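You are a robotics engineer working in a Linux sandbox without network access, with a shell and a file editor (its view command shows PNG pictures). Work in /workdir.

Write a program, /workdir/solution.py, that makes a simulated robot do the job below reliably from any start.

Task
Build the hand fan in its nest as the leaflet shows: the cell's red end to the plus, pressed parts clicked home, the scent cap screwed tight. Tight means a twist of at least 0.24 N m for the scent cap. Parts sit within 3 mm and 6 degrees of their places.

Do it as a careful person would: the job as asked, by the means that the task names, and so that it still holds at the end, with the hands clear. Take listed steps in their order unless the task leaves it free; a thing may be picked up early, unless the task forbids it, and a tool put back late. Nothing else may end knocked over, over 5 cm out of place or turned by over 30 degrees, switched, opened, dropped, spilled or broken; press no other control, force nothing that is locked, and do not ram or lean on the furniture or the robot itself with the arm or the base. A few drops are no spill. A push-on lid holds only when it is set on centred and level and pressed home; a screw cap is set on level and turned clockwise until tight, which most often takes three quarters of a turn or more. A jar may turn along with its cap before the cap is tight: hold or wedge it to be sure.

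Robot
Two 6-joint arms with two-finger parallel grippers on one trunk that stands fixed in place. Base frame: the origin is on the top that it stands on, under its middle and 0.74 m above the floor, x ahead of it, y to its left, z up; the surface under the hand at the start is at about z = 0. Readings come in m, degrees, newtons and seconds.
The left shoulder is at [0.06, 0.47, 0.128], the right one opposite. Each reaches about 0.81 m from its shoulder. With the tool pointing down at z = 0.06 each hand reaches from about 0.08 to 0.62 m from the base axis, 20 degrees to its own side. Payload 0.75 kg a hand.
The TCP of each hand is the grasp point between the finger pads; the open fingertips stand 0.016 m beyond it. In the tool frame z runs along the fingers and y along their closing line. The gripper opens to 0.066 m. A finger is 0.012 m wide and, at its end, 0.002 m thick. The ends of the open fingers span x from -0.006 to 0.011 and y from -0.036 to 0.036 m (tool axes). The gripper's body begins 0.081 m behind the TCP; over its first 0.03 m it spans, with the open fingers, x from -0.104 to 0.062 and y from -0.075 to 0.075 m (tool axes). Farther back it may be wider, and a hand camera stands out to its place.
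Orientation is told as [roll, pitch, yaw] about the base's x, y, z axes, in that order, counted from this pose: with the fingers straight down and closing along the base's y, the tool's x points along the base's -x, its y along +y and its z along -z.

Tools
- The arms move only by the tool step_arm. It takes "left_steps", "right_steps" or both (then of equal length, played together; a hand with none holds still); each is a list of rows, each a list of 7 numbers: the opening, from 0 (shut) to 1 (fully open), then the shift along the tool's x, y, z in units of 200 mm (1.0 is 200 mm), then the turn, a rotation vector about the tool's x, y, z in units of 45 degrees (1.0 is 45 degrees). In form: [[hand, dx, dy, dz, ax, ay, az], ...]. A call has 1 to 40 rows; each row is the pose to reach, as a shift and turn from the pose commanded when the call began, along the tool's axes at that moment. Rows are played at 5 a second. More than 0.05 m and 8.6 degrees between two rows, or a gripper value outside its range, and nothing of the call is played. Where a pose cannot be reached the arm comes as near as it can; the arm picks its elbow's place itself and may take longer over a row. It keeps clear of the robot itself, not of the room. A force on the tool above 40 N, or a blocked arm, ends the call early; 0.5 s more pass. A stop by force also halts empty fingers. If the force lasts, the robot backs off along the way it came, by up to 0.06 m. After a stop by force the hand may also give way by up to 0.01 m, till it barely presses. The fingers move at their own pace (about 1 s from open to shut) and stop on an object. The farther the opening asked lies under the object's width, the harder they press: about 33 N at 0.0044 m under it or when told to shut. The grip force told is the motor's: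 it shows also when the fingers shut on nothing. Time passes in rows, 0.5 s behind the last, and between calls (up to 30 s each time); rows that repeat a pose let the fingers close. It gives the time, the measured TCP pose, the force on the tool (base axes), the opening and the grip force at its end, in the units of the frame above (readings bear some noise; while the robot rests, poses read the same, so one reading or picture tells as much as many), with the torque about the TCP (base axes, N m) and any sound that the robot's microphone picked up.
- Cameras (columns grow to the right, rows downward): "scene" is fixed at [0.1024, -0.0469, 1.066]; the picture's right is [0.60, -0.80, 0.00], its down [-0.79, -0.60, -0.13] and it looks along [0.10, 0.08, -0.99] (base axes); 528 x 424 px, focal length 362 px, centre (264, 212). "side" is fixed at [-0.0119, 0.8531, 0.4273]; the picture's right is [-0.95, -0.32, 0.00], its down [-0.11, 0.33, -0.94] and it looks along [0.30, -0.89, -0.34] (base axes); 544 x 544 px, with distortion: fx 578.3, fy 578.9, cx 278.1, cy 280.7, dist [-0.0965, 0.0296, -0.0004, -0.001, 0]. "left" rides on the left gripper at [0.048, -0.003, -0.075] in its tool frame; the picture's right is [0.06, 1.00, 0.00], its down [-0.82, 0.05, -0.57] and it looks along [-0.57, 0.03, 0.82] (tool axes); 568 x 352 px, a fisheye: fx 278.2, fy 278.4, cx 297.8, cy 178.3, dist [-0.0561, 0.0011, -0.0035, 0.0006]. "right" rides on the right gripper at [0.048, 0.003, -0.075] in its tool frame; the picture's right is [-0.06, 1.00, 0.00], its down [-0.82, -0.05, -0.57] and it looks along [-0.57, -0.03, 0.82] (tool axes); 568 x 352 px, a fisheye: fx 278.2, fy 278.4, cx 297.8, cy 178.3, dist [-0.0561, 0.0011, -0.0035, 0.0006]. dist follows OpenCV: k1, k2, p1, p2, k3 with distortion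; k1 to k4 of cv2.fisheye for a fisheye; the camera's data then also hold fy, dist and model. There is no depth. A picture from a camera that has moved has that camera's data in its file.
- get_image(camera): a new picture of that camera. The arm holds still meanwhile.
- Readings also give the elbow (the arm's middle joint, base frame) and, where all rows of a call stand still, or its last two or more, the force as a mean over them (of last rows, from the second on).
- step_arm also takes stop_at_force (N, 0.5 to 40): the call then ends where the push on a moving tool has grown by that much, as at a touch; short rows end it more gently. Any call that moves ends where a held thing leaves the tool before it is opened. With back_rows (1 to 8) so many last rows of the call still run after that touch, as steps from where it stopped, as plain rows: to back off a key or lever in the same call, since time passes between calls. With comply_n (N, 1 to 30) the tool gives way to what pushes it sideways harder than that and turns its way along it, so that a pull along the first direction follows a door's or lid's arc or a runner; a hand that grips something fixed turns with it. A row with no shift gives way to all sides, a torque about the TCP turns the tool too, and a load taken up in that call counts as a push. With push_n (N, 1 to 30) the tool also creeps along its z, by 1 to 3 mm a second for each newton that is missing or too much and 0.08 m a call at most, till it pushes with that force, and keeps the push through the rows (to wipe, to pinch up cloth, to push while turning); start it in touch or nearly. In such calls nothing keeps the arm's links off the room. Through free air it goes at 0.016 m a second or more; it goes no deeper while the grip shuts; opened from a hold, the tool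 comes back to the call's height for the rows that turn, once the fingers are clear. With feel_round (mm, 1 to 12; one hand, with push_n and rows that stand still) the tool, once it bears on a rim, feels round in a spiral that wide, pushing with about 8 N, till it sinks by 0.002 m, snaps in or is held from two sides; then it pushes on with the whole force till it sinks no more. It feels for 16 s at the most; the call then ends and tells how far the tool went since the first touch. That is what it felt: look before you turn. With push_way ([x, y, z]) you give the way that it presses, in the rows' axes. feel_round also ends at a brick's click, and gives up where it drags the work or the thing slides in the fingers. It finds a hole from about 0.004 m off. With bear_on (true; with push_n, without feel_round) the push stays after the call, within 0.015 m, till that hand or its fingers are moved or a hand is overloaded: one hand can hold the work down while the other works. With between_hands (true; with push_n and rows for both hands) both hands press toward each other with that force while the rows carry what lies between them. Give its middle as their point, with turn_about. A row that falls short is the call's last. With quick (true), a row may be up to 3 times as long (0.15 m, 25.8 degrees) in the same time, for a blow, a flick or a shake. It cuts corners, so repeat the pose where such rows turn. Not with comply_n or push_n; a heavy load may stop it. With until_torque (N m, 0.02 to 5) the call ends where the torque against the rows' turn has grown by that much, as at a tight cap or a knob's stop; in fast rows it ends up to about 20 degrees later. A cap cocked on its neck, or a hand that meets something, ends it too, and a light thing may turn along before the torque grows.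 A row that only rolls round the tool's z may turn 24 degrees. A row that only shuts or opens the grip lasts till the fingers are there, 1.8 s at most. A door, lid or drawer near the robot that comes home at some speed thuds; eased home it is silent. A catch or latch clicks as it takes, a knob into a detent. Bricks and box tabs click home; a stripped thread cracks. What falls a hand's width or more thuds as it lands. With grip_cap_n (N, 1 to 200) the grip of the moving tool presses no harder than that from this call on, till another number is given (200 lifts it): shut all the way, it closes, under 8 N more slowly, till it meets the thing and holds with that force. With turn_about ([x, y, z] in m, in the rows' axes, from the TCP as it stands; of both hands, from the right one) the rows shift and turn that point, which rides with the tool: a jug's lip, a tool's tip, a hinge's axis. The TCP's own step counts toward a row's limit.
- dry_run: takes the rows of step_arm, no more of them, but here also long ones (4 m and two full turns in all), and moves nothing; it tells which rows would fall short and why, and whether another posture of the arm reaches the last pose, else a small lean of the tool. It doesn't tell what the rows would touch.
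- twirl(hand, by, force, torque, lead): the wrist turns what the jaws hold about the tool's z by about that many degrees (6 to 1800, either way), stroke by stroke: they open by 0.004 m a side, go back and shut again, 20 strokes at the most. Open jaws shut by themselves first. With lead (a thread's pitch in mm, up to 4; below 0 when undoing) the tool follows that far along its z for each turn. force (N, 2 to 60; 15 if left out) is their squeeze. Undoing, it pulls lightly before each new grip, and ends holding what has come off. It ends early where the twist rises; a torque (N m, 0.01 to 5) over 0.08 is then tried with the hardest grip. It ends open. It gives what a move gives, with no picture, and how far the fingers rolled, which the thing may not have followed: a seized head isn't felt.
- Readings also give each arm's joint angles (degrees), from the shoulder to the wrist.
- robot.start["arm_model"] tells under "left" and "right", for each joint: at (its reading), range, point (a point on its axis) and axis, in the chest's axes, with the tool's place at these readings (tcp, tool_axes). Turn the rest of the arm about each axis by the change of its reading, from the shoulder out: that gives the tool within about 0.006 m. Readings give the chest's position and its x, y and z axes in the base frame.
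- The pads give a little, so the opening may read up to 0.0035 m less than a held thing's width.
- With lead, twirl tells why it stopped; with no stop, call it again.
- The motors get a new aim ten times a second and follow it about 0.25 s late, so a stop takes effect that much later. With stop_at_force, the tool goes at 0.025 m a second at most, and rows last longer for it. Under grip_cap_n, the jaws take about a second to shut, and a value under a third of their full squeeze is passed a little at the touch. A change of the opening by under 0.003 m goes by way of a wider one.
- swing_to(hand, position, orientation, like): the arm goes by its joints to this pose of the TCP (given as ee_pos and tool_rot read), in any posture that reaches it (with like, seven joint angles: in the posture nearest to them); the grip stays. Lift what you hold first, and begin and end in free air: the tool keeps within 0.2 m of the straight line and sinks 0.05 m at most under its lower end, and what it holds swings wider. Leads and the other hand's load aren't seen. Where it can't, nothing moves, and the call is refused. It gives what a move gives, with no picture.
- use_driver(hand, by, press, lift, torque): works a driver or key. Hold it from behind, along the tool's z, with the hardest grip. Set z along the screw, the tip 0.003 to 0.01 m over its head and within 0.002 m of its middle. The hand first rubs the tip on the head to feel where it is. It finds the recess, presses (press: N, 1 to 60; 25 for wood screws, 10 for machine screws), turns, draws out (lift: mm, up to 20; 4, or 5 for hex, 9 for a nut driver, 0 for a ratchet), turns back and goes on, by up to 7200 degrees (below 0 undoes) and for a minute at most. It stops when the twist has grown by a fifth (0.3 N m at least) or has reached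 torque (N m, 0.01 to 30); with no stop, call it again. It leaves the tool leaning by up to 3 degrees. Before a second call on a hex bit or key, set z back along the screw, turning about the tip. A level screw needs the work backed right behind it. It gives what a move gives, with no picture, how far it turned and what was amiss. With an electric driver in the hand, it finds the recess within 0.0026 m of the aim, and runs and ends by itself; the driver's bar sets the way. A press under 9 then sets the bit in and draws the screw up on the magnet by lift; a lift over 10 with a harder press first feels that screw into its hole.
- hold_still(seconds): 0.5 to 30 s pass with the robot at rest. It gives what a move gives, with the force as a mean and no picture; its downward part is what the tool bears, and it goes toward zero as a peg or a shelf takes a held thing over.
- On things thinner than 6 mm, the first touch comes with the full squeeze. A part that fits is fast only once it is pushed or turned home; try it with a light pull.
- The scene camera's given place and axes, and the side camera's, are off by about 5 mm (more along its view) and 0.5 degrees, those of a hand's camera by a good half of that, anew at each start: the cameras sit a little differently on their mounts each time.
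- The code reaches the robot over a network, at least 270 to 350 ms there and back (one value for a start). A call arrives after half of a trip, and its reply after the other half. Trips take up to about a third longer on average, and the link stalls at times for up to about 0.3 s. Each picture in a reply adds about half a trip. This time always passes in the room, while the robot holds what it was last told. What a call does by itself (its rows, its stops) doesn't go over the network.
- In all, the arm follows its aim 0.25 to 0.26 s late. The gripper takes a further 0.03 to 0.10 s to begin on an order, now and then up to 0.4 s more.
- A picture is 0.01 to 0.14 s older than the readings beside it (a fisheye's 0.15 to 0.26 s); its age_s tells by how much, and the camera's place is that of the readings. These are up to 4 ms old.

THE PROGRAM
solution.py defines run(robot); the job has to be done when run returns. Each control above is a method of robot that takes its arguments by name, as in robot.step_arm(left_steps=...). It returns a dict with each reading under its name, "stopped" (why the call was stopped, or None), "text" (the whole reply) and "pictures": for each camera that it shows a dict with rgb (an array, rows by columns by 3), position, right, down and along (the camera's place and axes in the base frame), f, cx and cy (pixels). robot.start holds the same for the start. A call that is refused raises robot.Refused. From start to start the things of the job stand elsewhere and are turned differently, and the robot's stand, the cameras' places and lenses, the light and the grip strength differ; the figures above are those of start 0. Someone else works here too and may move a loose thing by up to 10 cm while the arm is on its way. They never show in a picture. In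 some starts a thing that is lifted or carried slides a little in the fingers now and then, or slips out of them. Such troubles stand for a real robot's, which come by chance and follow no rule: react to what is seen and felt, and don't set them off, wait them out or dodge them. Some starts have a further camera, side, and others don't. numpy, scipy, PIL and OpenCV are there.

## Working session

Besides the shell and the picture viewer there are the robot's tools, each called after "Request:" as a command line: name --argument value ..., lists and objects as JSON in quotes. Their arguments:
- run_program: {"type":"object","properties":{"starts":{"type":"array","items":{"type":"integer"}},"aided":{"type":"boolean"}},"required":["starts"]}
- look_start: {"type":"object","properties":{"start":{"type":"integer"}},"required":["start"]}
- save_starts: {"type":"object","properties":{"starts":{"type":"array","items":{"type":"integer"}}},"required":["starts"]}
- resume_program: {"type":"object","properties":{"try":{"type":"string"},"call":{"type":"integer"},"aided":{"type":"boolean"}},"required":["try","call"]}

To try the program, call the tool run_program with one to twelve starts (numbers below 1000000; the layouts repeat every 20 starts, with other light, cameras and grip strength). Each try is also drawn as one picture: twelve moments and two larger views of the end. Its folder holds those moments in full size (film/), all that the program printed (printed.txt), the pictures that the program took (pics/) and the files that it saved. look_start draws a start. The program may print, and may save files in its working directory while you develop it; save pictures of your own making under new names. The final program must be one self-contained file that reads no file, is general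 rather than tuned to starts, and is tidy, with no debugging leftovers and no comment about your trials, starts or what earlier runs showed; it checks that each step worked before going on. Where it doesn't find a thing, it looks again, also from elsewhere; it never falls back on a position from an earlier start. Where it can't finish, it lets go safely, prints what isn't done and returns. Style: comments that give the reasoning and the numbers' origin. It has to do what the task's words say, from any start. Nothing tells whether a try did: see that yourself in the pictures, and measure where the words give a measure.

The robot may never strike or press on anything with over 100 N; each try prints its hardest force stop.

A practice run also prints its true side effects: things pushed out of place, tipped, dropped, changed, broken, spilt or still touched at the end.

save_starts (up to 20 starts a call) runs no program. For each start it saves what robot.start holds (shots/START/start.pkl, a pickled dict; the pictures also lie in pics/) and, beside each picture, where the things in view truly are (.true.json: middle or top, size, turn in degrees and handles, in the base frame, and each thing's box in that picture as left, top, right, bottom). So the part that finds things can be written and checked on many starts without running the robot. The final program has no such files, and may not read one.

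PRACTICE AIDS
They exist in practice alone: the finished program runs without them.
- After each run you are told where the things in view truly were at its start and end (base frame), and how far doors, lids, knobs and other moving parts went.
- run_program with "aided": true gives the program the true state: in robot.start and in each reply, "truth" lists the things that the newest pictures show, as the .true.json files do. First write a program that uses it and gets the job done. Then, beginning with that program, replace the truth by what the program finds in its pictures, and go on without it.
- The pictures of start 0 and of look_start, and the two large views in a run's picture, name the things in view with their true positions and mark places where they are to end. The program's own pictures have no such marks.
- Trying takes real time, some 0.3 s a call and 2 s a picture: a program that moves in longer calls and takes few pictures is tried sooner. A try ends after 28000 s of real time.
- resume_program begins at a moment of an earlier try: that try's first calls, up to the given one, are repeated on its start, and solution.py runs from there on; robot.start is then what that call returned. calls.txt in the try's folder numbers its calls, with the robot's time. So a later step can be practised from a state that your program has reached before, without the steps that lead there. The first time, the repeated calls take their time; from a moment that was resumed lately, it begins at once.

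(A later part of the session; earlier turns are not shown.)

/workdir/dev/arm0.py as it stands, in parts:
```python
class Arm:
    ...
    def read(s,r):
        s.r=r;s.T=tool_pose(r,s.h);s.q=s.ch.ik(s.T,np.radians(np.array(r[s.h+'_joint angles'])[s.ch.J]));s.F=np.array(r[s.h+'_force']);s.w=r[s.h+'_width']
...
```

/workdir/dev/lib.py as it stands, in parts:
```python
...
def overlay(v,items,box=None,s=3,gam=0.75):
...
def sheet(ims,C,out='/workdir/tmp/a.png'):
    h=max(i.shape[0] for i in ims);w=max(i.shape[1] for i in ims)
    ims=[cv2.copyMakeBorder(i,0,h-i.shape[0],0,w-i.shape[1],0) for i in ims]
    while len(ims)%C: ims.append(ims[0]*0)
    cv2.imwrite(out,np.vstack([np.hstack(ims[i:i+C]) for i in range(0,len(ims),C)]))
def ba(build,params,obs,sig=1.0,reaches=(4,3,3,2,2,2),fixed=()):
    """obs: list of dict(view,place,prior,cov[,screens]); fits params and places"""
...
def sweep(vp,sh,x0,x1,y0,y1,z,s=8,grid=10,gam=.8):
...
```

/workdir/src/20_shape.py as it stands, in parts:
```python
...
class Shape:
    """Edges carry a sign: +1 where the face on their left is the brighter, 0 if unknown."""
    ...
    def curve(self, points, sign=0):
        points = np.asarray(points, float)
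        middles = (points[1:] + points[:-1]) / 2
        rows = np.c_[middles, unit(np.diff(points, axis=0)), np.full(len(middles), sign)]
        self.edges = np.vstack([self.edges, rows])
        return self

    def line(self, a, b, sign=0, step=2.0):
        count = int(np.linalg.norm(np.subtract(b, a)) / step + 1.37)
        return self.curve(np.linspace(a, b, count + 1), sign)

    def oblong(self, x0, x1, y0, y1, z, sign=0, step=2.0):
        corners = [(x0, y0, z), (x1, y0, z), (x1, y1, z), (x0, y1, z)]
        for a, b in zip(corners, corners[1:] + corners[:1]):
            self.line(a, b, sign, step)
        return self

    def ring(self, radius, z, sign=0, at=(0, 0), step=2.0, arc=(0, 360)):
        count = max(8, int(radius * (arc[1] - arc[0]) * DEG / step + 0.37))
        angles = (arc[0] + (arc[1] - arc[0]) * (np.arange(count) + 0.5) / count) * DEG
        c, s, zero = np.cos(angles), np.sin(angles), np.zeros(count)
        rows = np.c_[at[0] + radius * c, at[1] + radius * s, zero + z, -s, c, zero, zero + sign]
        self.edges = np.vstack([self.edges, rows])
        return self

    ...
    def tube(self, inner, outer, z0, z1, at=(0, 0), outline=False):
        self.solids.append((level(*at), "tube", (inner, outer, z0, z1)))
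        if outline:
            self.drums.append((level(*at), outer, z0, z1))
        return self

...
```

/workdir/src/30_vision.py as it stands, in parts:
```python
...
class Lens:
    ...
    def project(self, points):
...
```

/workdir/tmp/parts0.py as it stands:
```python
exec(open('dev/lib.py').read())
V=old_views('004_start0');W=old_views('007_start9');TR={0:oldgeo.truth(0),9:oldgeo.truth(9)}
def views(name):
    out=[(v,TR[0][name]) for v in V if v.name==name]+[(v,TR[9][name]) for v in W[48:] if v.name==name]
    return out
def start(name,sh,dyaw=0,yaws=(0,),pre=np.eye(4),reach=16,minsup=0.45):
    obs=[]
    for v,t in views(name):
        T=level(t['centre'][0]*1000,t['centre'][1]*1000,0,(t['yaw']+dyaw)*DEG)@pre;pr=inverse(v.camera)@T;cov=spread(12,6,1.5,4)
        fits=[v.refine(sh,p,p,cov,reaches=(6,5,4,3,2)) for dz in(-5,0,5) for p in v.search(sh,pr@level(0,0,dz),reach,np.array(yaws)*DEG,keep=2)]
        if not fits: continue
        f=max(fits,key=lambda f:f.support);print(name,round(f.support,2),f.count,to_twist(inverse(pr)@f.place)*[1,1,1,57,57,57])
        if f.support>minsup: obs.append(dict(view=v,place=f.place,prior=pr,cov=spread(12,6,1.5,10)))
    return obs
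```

View /workdir/tmp/a.png

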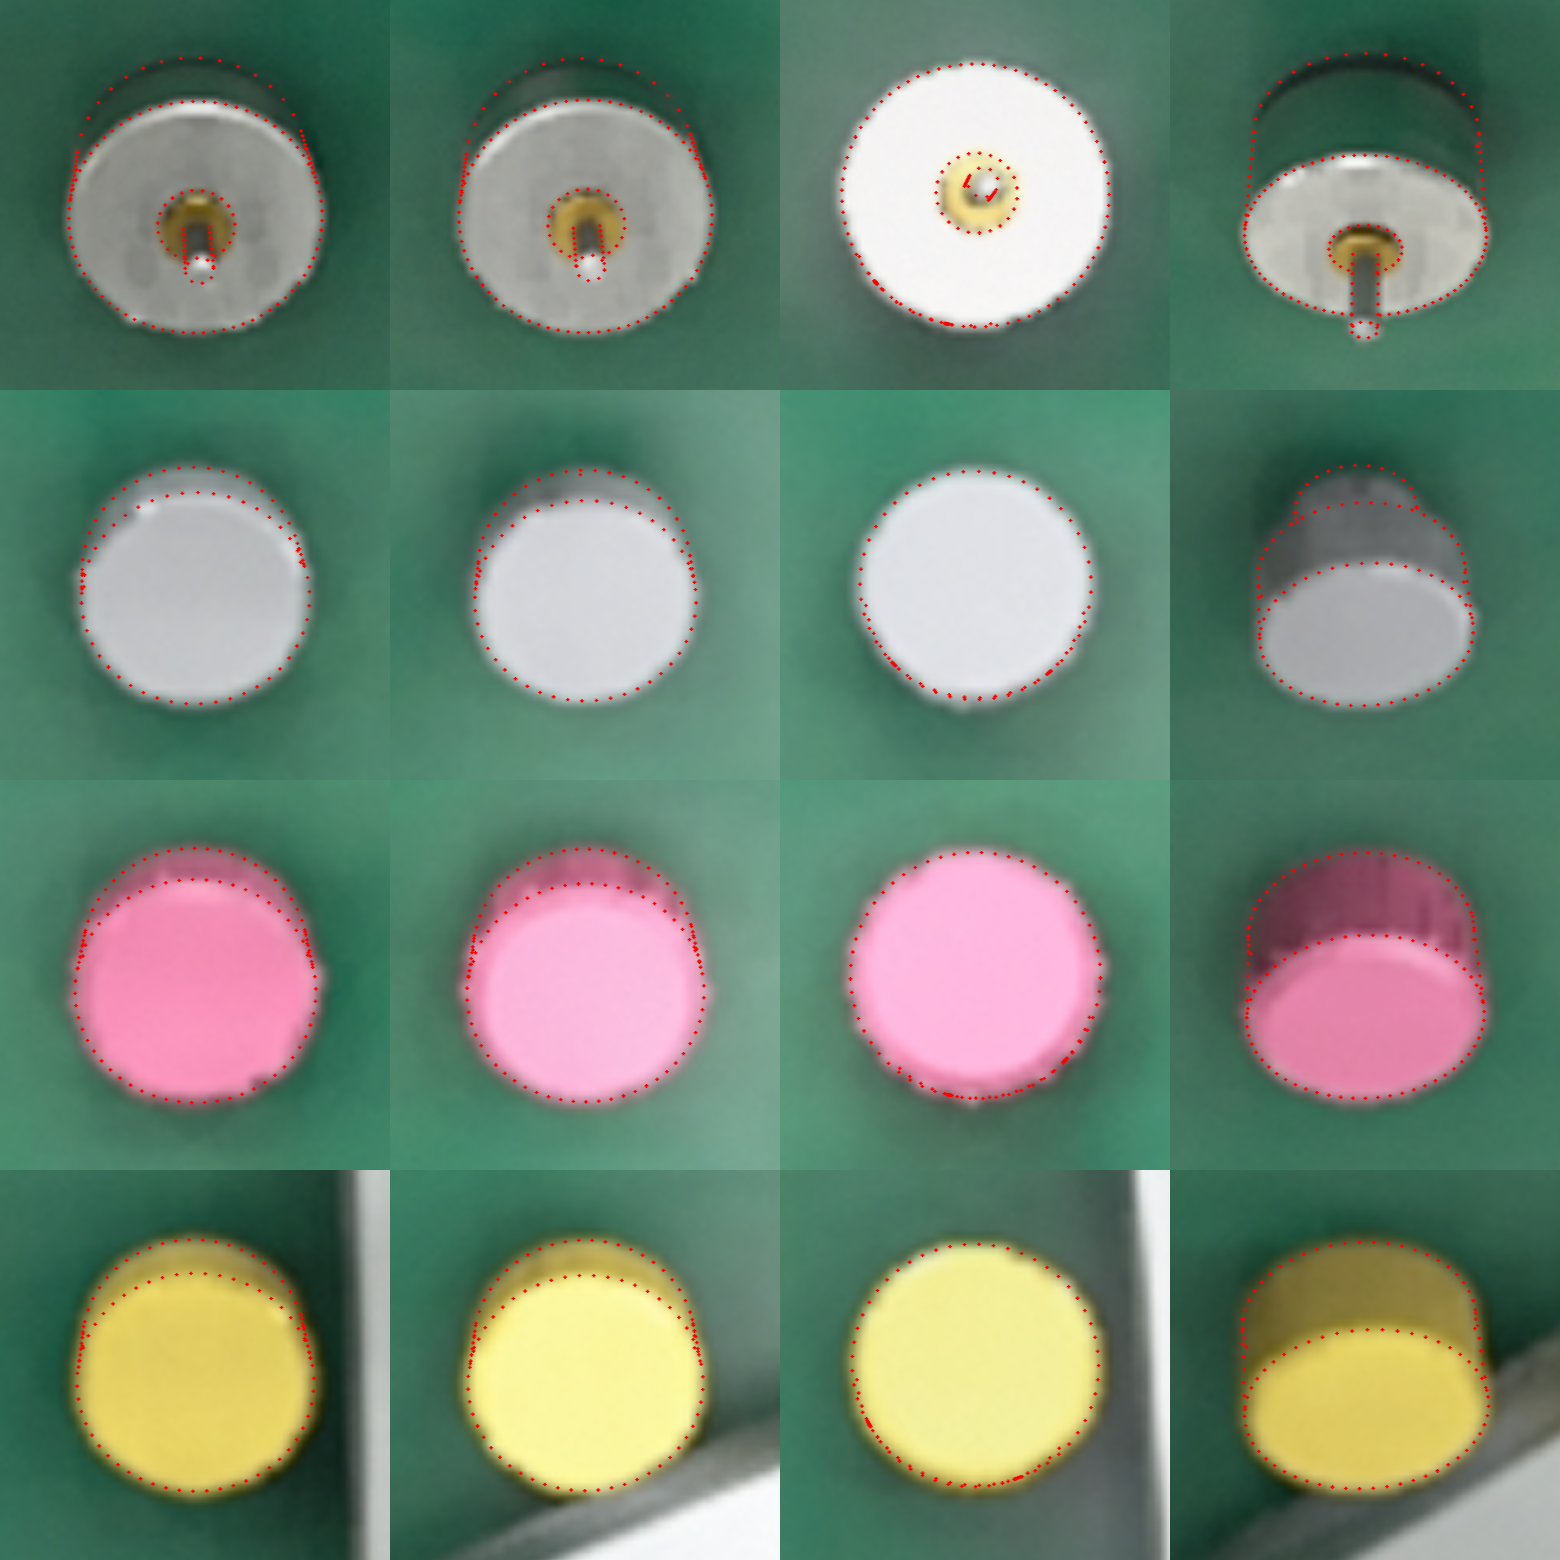

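View /workdir/tmp/b.png

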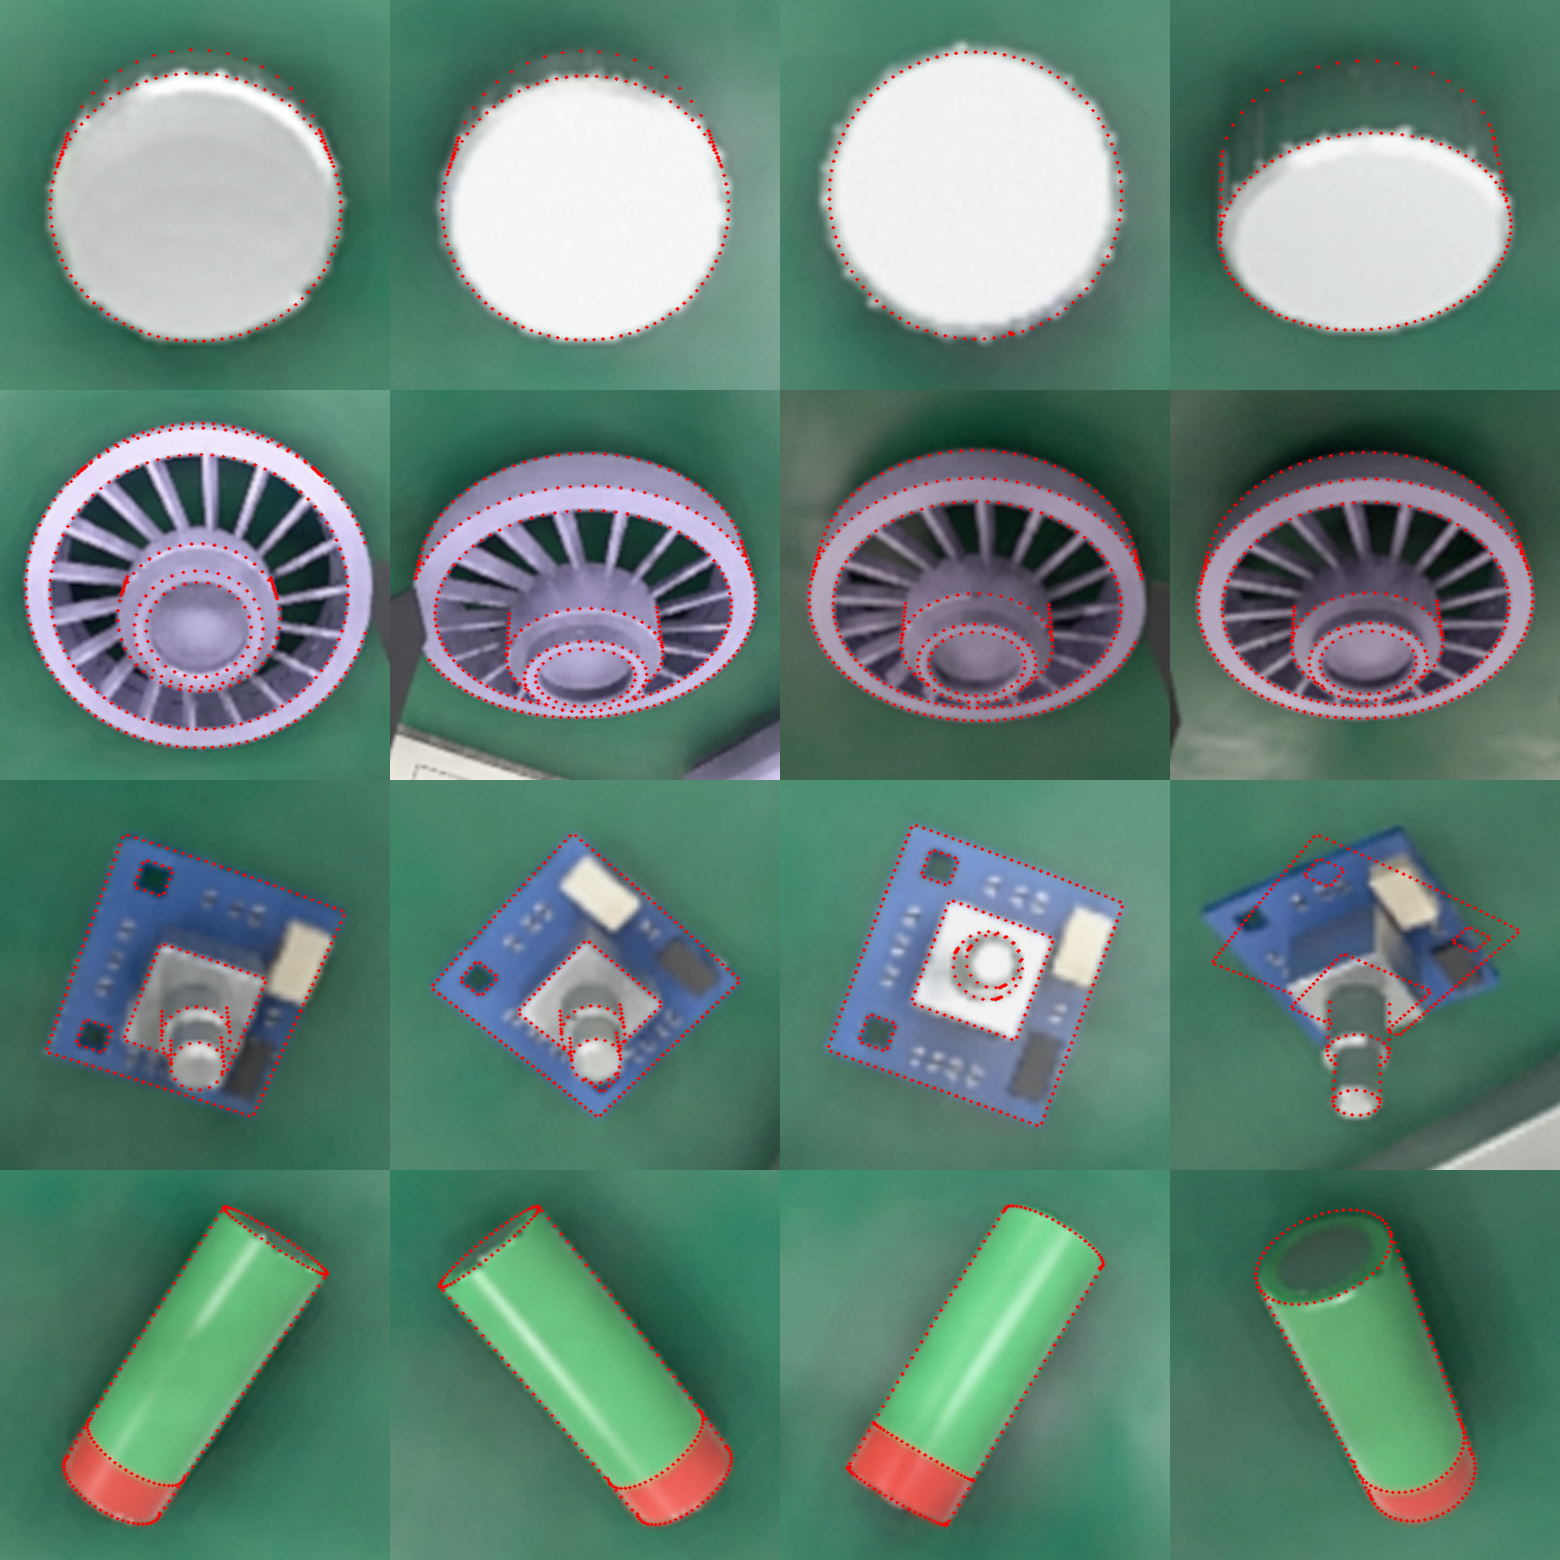

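```bash
cd /workdir; cat > tmp/p2.py <<'E'
exec(open('tmp/parts0.py').read())
def cover(x0,x1,w,z0,z1,wt,h,hx,hs,xa,xb):
    s=Shape().oblong(xa,xb,-wt,wt,h,1).oblong(x0,x1,-w,w,z0).box(x0,x1,-w,w,z0,z1).box(xa,xb,-wt,wt,z1,h).oblong(hx-hs,hx+hs,-hs,hs,h,-1,1)
    return s
P=dict(x0=-51,x1=51,w=21,z0=4,z1=16,wt=18,h=19,hx=33,hs=4.5,xa=-51,xb=51)
obs=start('handle cover',cover(**P),dyaw=90,yaws=(-3,0,3,177,180,183),minsup=0.2)
sheet([overlay(o['view'],[(Shape(),o['place'])],box=(o['view'].lens.project(o['place'][:3,3]),130),s=540) for o in obs],3)
sheet([overlay(o['view'],[(cover(**P),o['place'])],box=(o['view'].lens.project(o['place'][:3,3]),130),s=400) for o in obs],4,'tmp/b.png')
E
time python3 tmp/p2.py; cat runs/004_start0/printed.txt | tail -5
```

```text
handle cover 0.67 163 [-8.53  3.88 11.11 -1.19 -1.11  1.07]
handle cover 0.8 203 [0.74 3.84 0.4  2.98 1.46 1.89]
handle cover 0.77 247 [ 3.71  4.5   0.02  3.35 -1.28  1.01]
handle cover 0.73 202 [ 2.31 -1.24  0.61  0.52  0.1   1.98]
handle cover 0.77 256 [-0.66 -0.29  3.73 -1.48  2.89  1.78]
handle cover 0.75 224 [-3.89 -1.87  7.42  1.63  0.15  1.9 ]
handle cover 0.94 202 [ 0.65 -0.25 -1.69  3.24 -0.24  2.17]
[0, 0, -1] 297.3 [0.3462, -0.0535, 0.0583] [-2.0, 1.2, 0.1] [-2.6, -2.0, -2.7] [55.6, 35.8, 0.0, 69.3, -0.1, 77.2, 55.4]
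[0, 0, -1] 298.4 [0.3463, -0.0535, 0.0585] [-2.0, 1.2, 0.1] [0.1, -1.9, -2.6] [55.6, 35.8, 0.0, 69.3, -0.1, 77.2, 55.4]
[0, 0, -1] 299.4 [0.3458, -0.0537, 0.0589] [-2.1, 1.3, 0.1] [-1.4, -3.0, -4.1] [55.6, 35.8, 0.0, 69.3, -0.1, 77.4, 55.4]
[0, 0, -1] 300.5 [0.3457, -0.0539, 0.0592] [-2.2, 1.3, 0.1] [0.0, 1.0, -3.6] [55.6, 35.8, 0.0, 69.3, -0.1, 77.5, 55.4]
[0, 0, -1] 301.5 [0.3456, -0.0546, 0.0597] [-2.3, 1.4, 0.1] [-0.7, 1.4, -2.8] [55.6, 35.8, 0.0, 69.2, -0.1, 77.7, 55.4]
real	0m11.024s
user	0m10.115s
sys	0m1.202s
```

View /workdir/tmp/a.png

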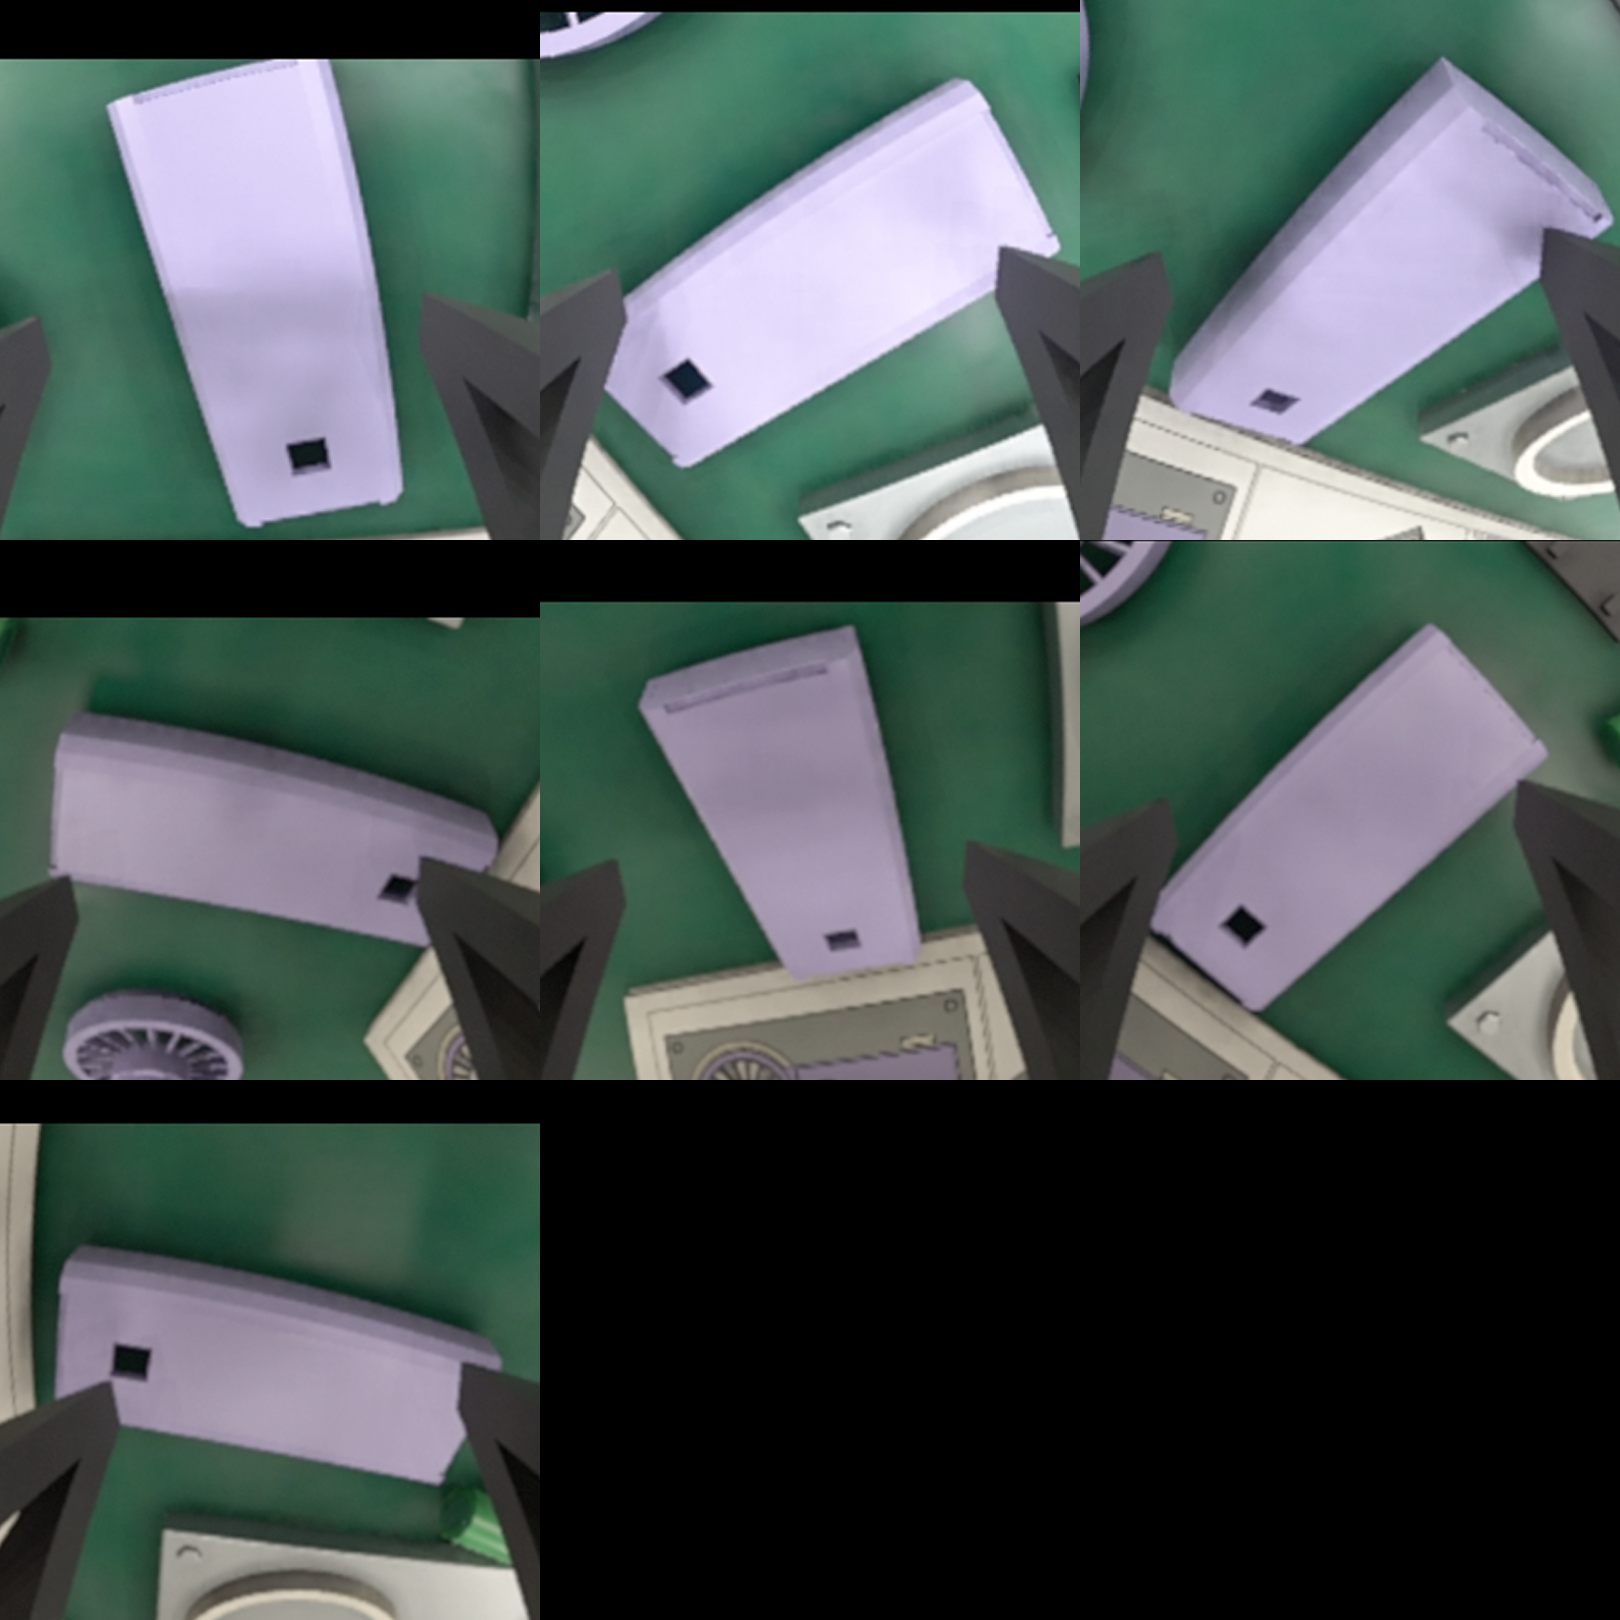

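```bash
cd /workdir; cat > tmp/p2.py <<'E'
exec(open('tmp/parts0.py').read())
def cover(x0,x1,w,z0,z1,wt,h,hx,hs,xa,xb):
    s=Shape().oblong(x0,x1,-w,w,z0).box(x0,x1,-w,w,z0,z1).box(xa,xb,-wt,wt,z1,h).oblong(hx-hs,hx+hs,-hs,hs,h,-1,1)
    s.line((xa,wt,h),(xa,-wt,h),1).line((xb,-wt,h),(xb,wt,h),1)
    for m in(1,-1):
        s.line((x1,m*w,z1),(x0,m*w,z1),m).line((x1,m*wt,h),(x0,m*wt,h),m)
        for x in(x0,x1): s.line((x,m*w,z0),(x,m*w,z1))
    return s
P=dict(x0=-51,x1=51,w=21,z0=4,z1=15,wt=17,h=19,hx=33,hs=4.5,xa=-50,xb=50)
obs=start('handle cover',cover(**P),dyaw=90,yaws=(-3,0,3),minsup=0.2)
p=ba(cover,P,obs,1.5,(6,5,4,3,3,2,2),fixed=('x0','x1','h'))
ims=[overlay(o['view'],[(cover(**p),o['place'])],s=530) for o in obs[1:]]
sheet(ims,3)
def imp(hr,h,R,a0,a1,a2,a3,a4,a5,z0,z1,z2,z3,z4,z5,zt,Rm):
    s=Shape().ring(hr,h,1,step=1).tube(0,hr,0,h)
    t=np.linspace(0,1,11)
    q=lambda a,b,c,t:a*(1-t)*(1-2*t)+4*b*t*(1-t)+c*t*(2*t-1)
    for k in range(5):
        def cv(r,a,z): a=(a+72*k)*DEG;s.curve(np.c_[r*np.cos(a),r*np.sin(a),z])
        r=hr+1+(R-hr-1)*t
        cv(r,q(a0,a1,a2,t),q(z0,z1,z2,t));cv(r,q(a3,a4,a5,t),q(z3,z4,z5,t));cv(q(R,Rm,R,t),a2+(a5-a2)*t,q(z2,zt,z5,t))
    return s
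hub=Shape().ring(12,16,1,step=1).ring(28.5,8,0)
obs=start('five-blade impeller',hub,minsup=0.1)
sheet([sweep([(o['view'],o['place'])],None,-32,32,-32,32,8,6,5) for o in obs]+[overlay(o['view'],[(hub,o['place'])],s=384) for o in obs],4,'tmp/b.png')
E
time python3 tmp/p2.py
```

```text
handle cover 0.62 281 [-0.07  3.51  0.1   0.27 -1.65  1.02]
handle cover 0.68 292 [ 0.65  3.34  0.14  0.64 -1.77  0.87]
handle cover 0.79 359 [-0.18  3.02  2.23  1.57 -1.4   0.88]
handle cover 0.79 307 [ 1.7  -1.09  1.76 -1.76 -0.27  2.24]
handle cover 0.71 376 [ 1.02 -0.24  1.93 -1.04  1.12  1.79]
handle cover 0.65 334 [ 0.51 -1.73  1.65  0.65 -0.24  1.83]
handle cover 0.8 297 [ 0.77 -1.6   0.39  0.87 -0.59  2.03]
med 0.16 support [0.8  0.97 0.93 0.93 0.84 0.8  0.91]
x0=-51.00, x1=51.00, w=20.88, z0=5.61, z1=15.24, wt=18.56, h=19.00, hx=33.51, hs=4.29, xa=-49.26, xb=50.33
sd>0.15: {'hx': np.float64(0.2), 'xb': np.float64(0.25)}
five-blade impeller 0.58 164 [-3.48  1.91 -0.35  0.56  1.84 -0.01]
five-blade impeller 0.58 164 [-2.34  1.86  0.04  0.36  0.26 -0.01]
five-blade impeller 0.65 164 [-3.81  0.11  0.36 -0.33  1.27 -0.01]
five-blade impeller 0.5 164 [ 1.51  0.76  1.55 -0.86  0.24 -0.01]
real	0m10.034s
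user	0m9.181s
sys	0m1.086s
```

View /workdir/tmp/a.png

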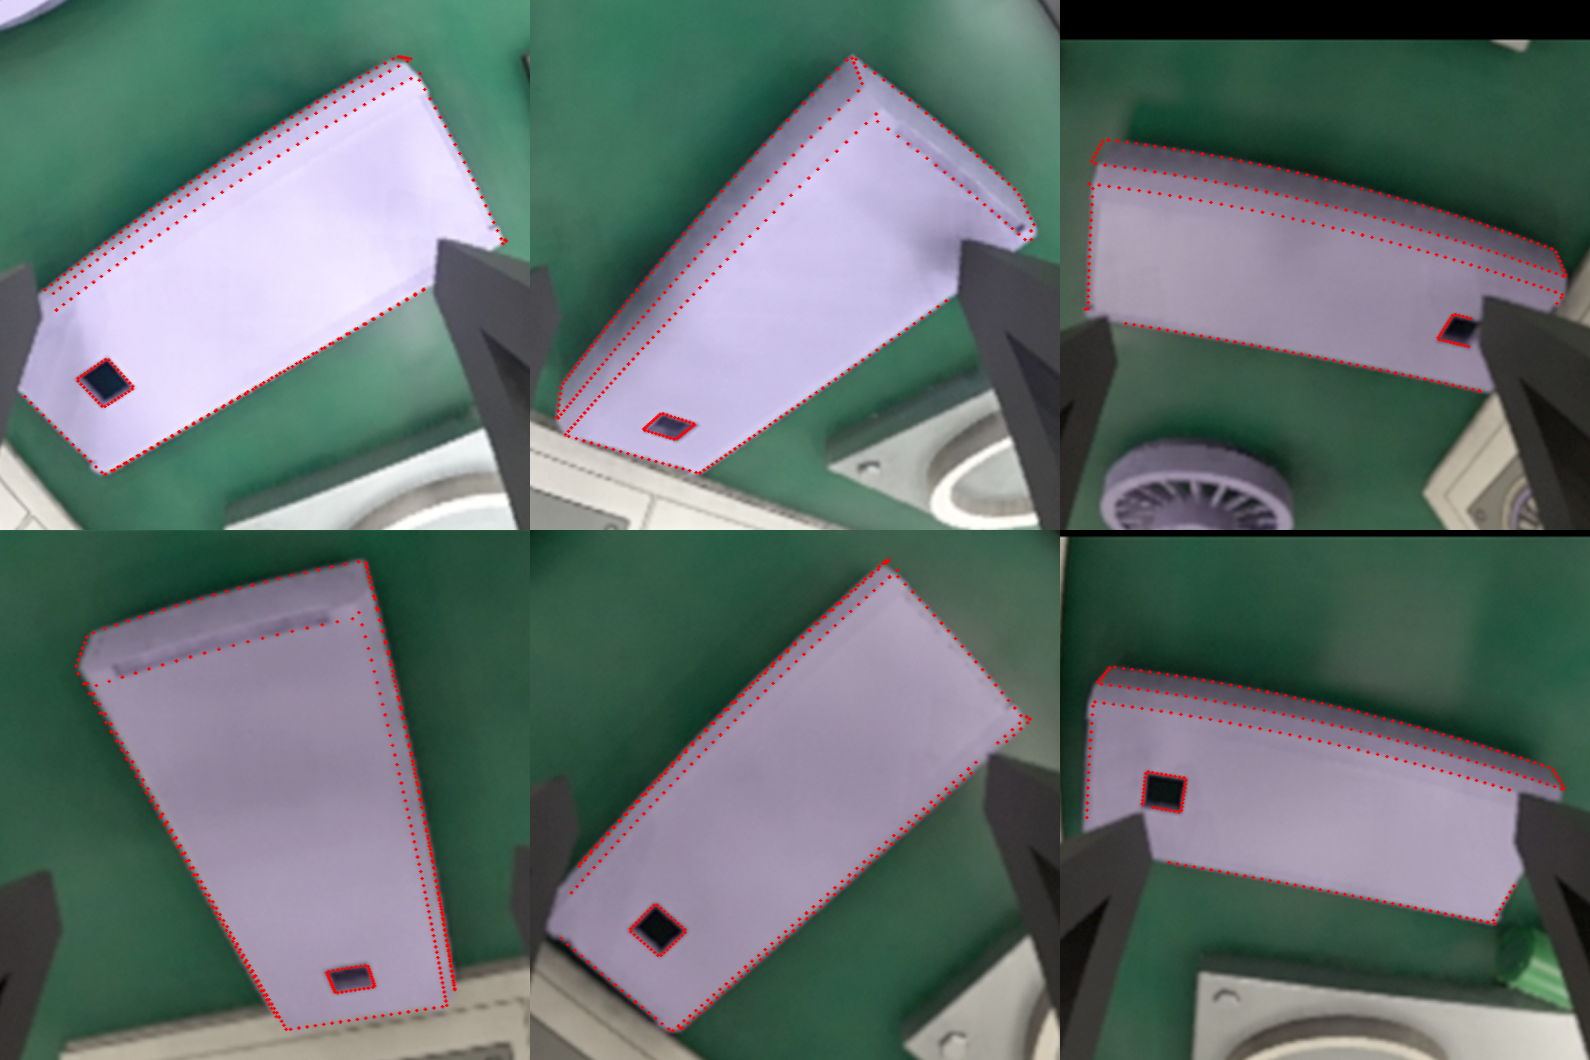

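View /workdir/tmp/b.png

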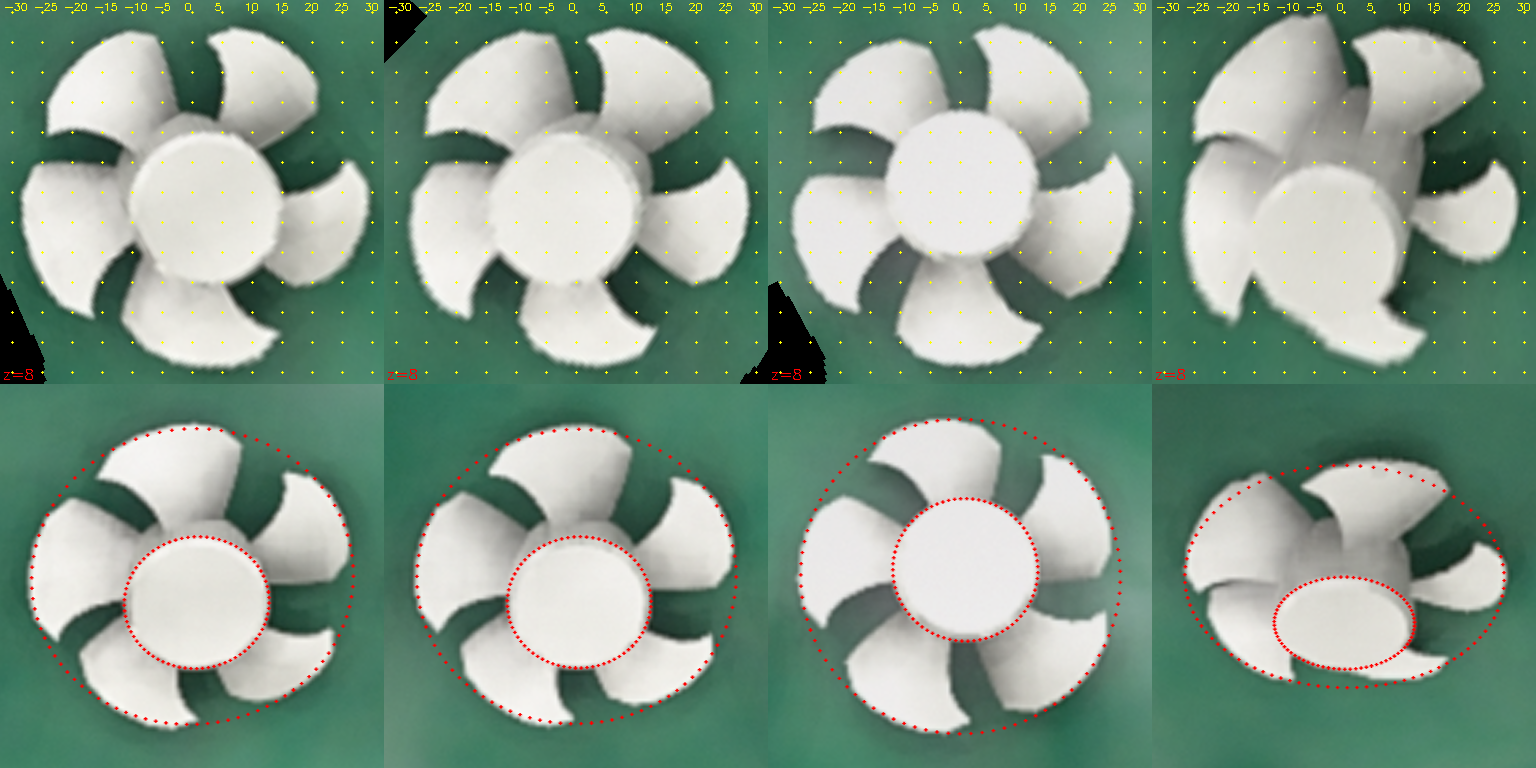

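```bash
cd /workdir; cat > tmp/p3.py <<'E'
exec(open('tmp/parts0.py').read())
def imp(hr,h,R,R5,a0,a1,a2,a3,a4,a5,z0,z1,z2,z3,z4,z5,zt,Rm):
    s=Shape().ring(hr,h,1,step=1).tube(0,hr,0,h)
    t=np.linspace(0,1,11)
    q=lambda a,b,c:a*(1-t)*(1-2*t)+4*b*t*(1-t)+c*t*(2*t-1)
    for k in range(5):
        def cv(r,a,z,sg): a=(a+72*k)*DEG;s.curve(np.c_[r*np.cos(a),r*np.sin(a),z],sg)
        cv(13+(R-13)*t,q(a0,a1,a2),q(z0,z1,z2),-1);cv(13+(R5-13)*t,q(a3,a4,a5),q(z3,z4,z5),1);cv(q(R,Rm,R5),a2+(a5-a2)*t,q(z2,zt,z5),-1)
    return s
P=dict(hr=12,h=16,R=27,R5=27,a0=-10,a1=0,a2=11,a3=-44,a4=-43,a5=-42,z0=11,z1=11,z2=10,z3=1,z4=2,z5=3,zt=7,Rm=28.7)
obs=start('five-blade impeller',imp(**P),minsup=0.1)
p=ba(imp,P,obs,3,(6,5,4,3,3,2,2),fixed=('h','Rm'))
sheet([overlay(o['view'],[(imp(**p),o['place'])],s=400) for o in obs],4)
E
time python3 tmp/p3.py
```

```text
five-blade impeller 0.57 218 [-3.56  2.02  0.44  0.18  1.4  -1.99]
five-blade impeller 0.59 219 [-2.26  1.95  0.66 -0.21  0.23 -1.72]
five-blade impeller 0.63 223 [-3.89  0.02  0.99 -0.43  1.56 -1.9 ]
five-blade impeller 0.54 208 [ 1.89  1.86  2.5  -0.62  0.11  0.04]
med 0.173 support [0.94 0.96 0.96 0.88]
hr=11.68, h=16.00, R=25.84, R5=26.15, a0=-1.06, a1=1.92, a2=12.54, a3=-49.58, a4=-47.47, a5=-43.74, z0=9.44, z1=9.31, z2=9.49, z3=2.39, z4=2.51, z5=2.50, zt=7.17, Rm=28.70
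sd>0.15: {'R5': np.float64(0.2), 'a0': np.float64(1.24), 'a1': np.float64(1.21), 'a2': np.float64(1.22), 'a3': np.float64(1.25), 'a4': np.float64(1.21), 'a5': np.float64(1.22), 'z0': np.float64(0.3), 'z1': np.float64(0.16), 'z2': np.float64(0.23), 'z3': np.float64(0.4), 'z4': np.float64(0.19), 'z5': np.float64(0.26), 'zt': np.float64(0.19)}
real	0m5.836s
user	0m4.958s
sys	0m0.980s
```

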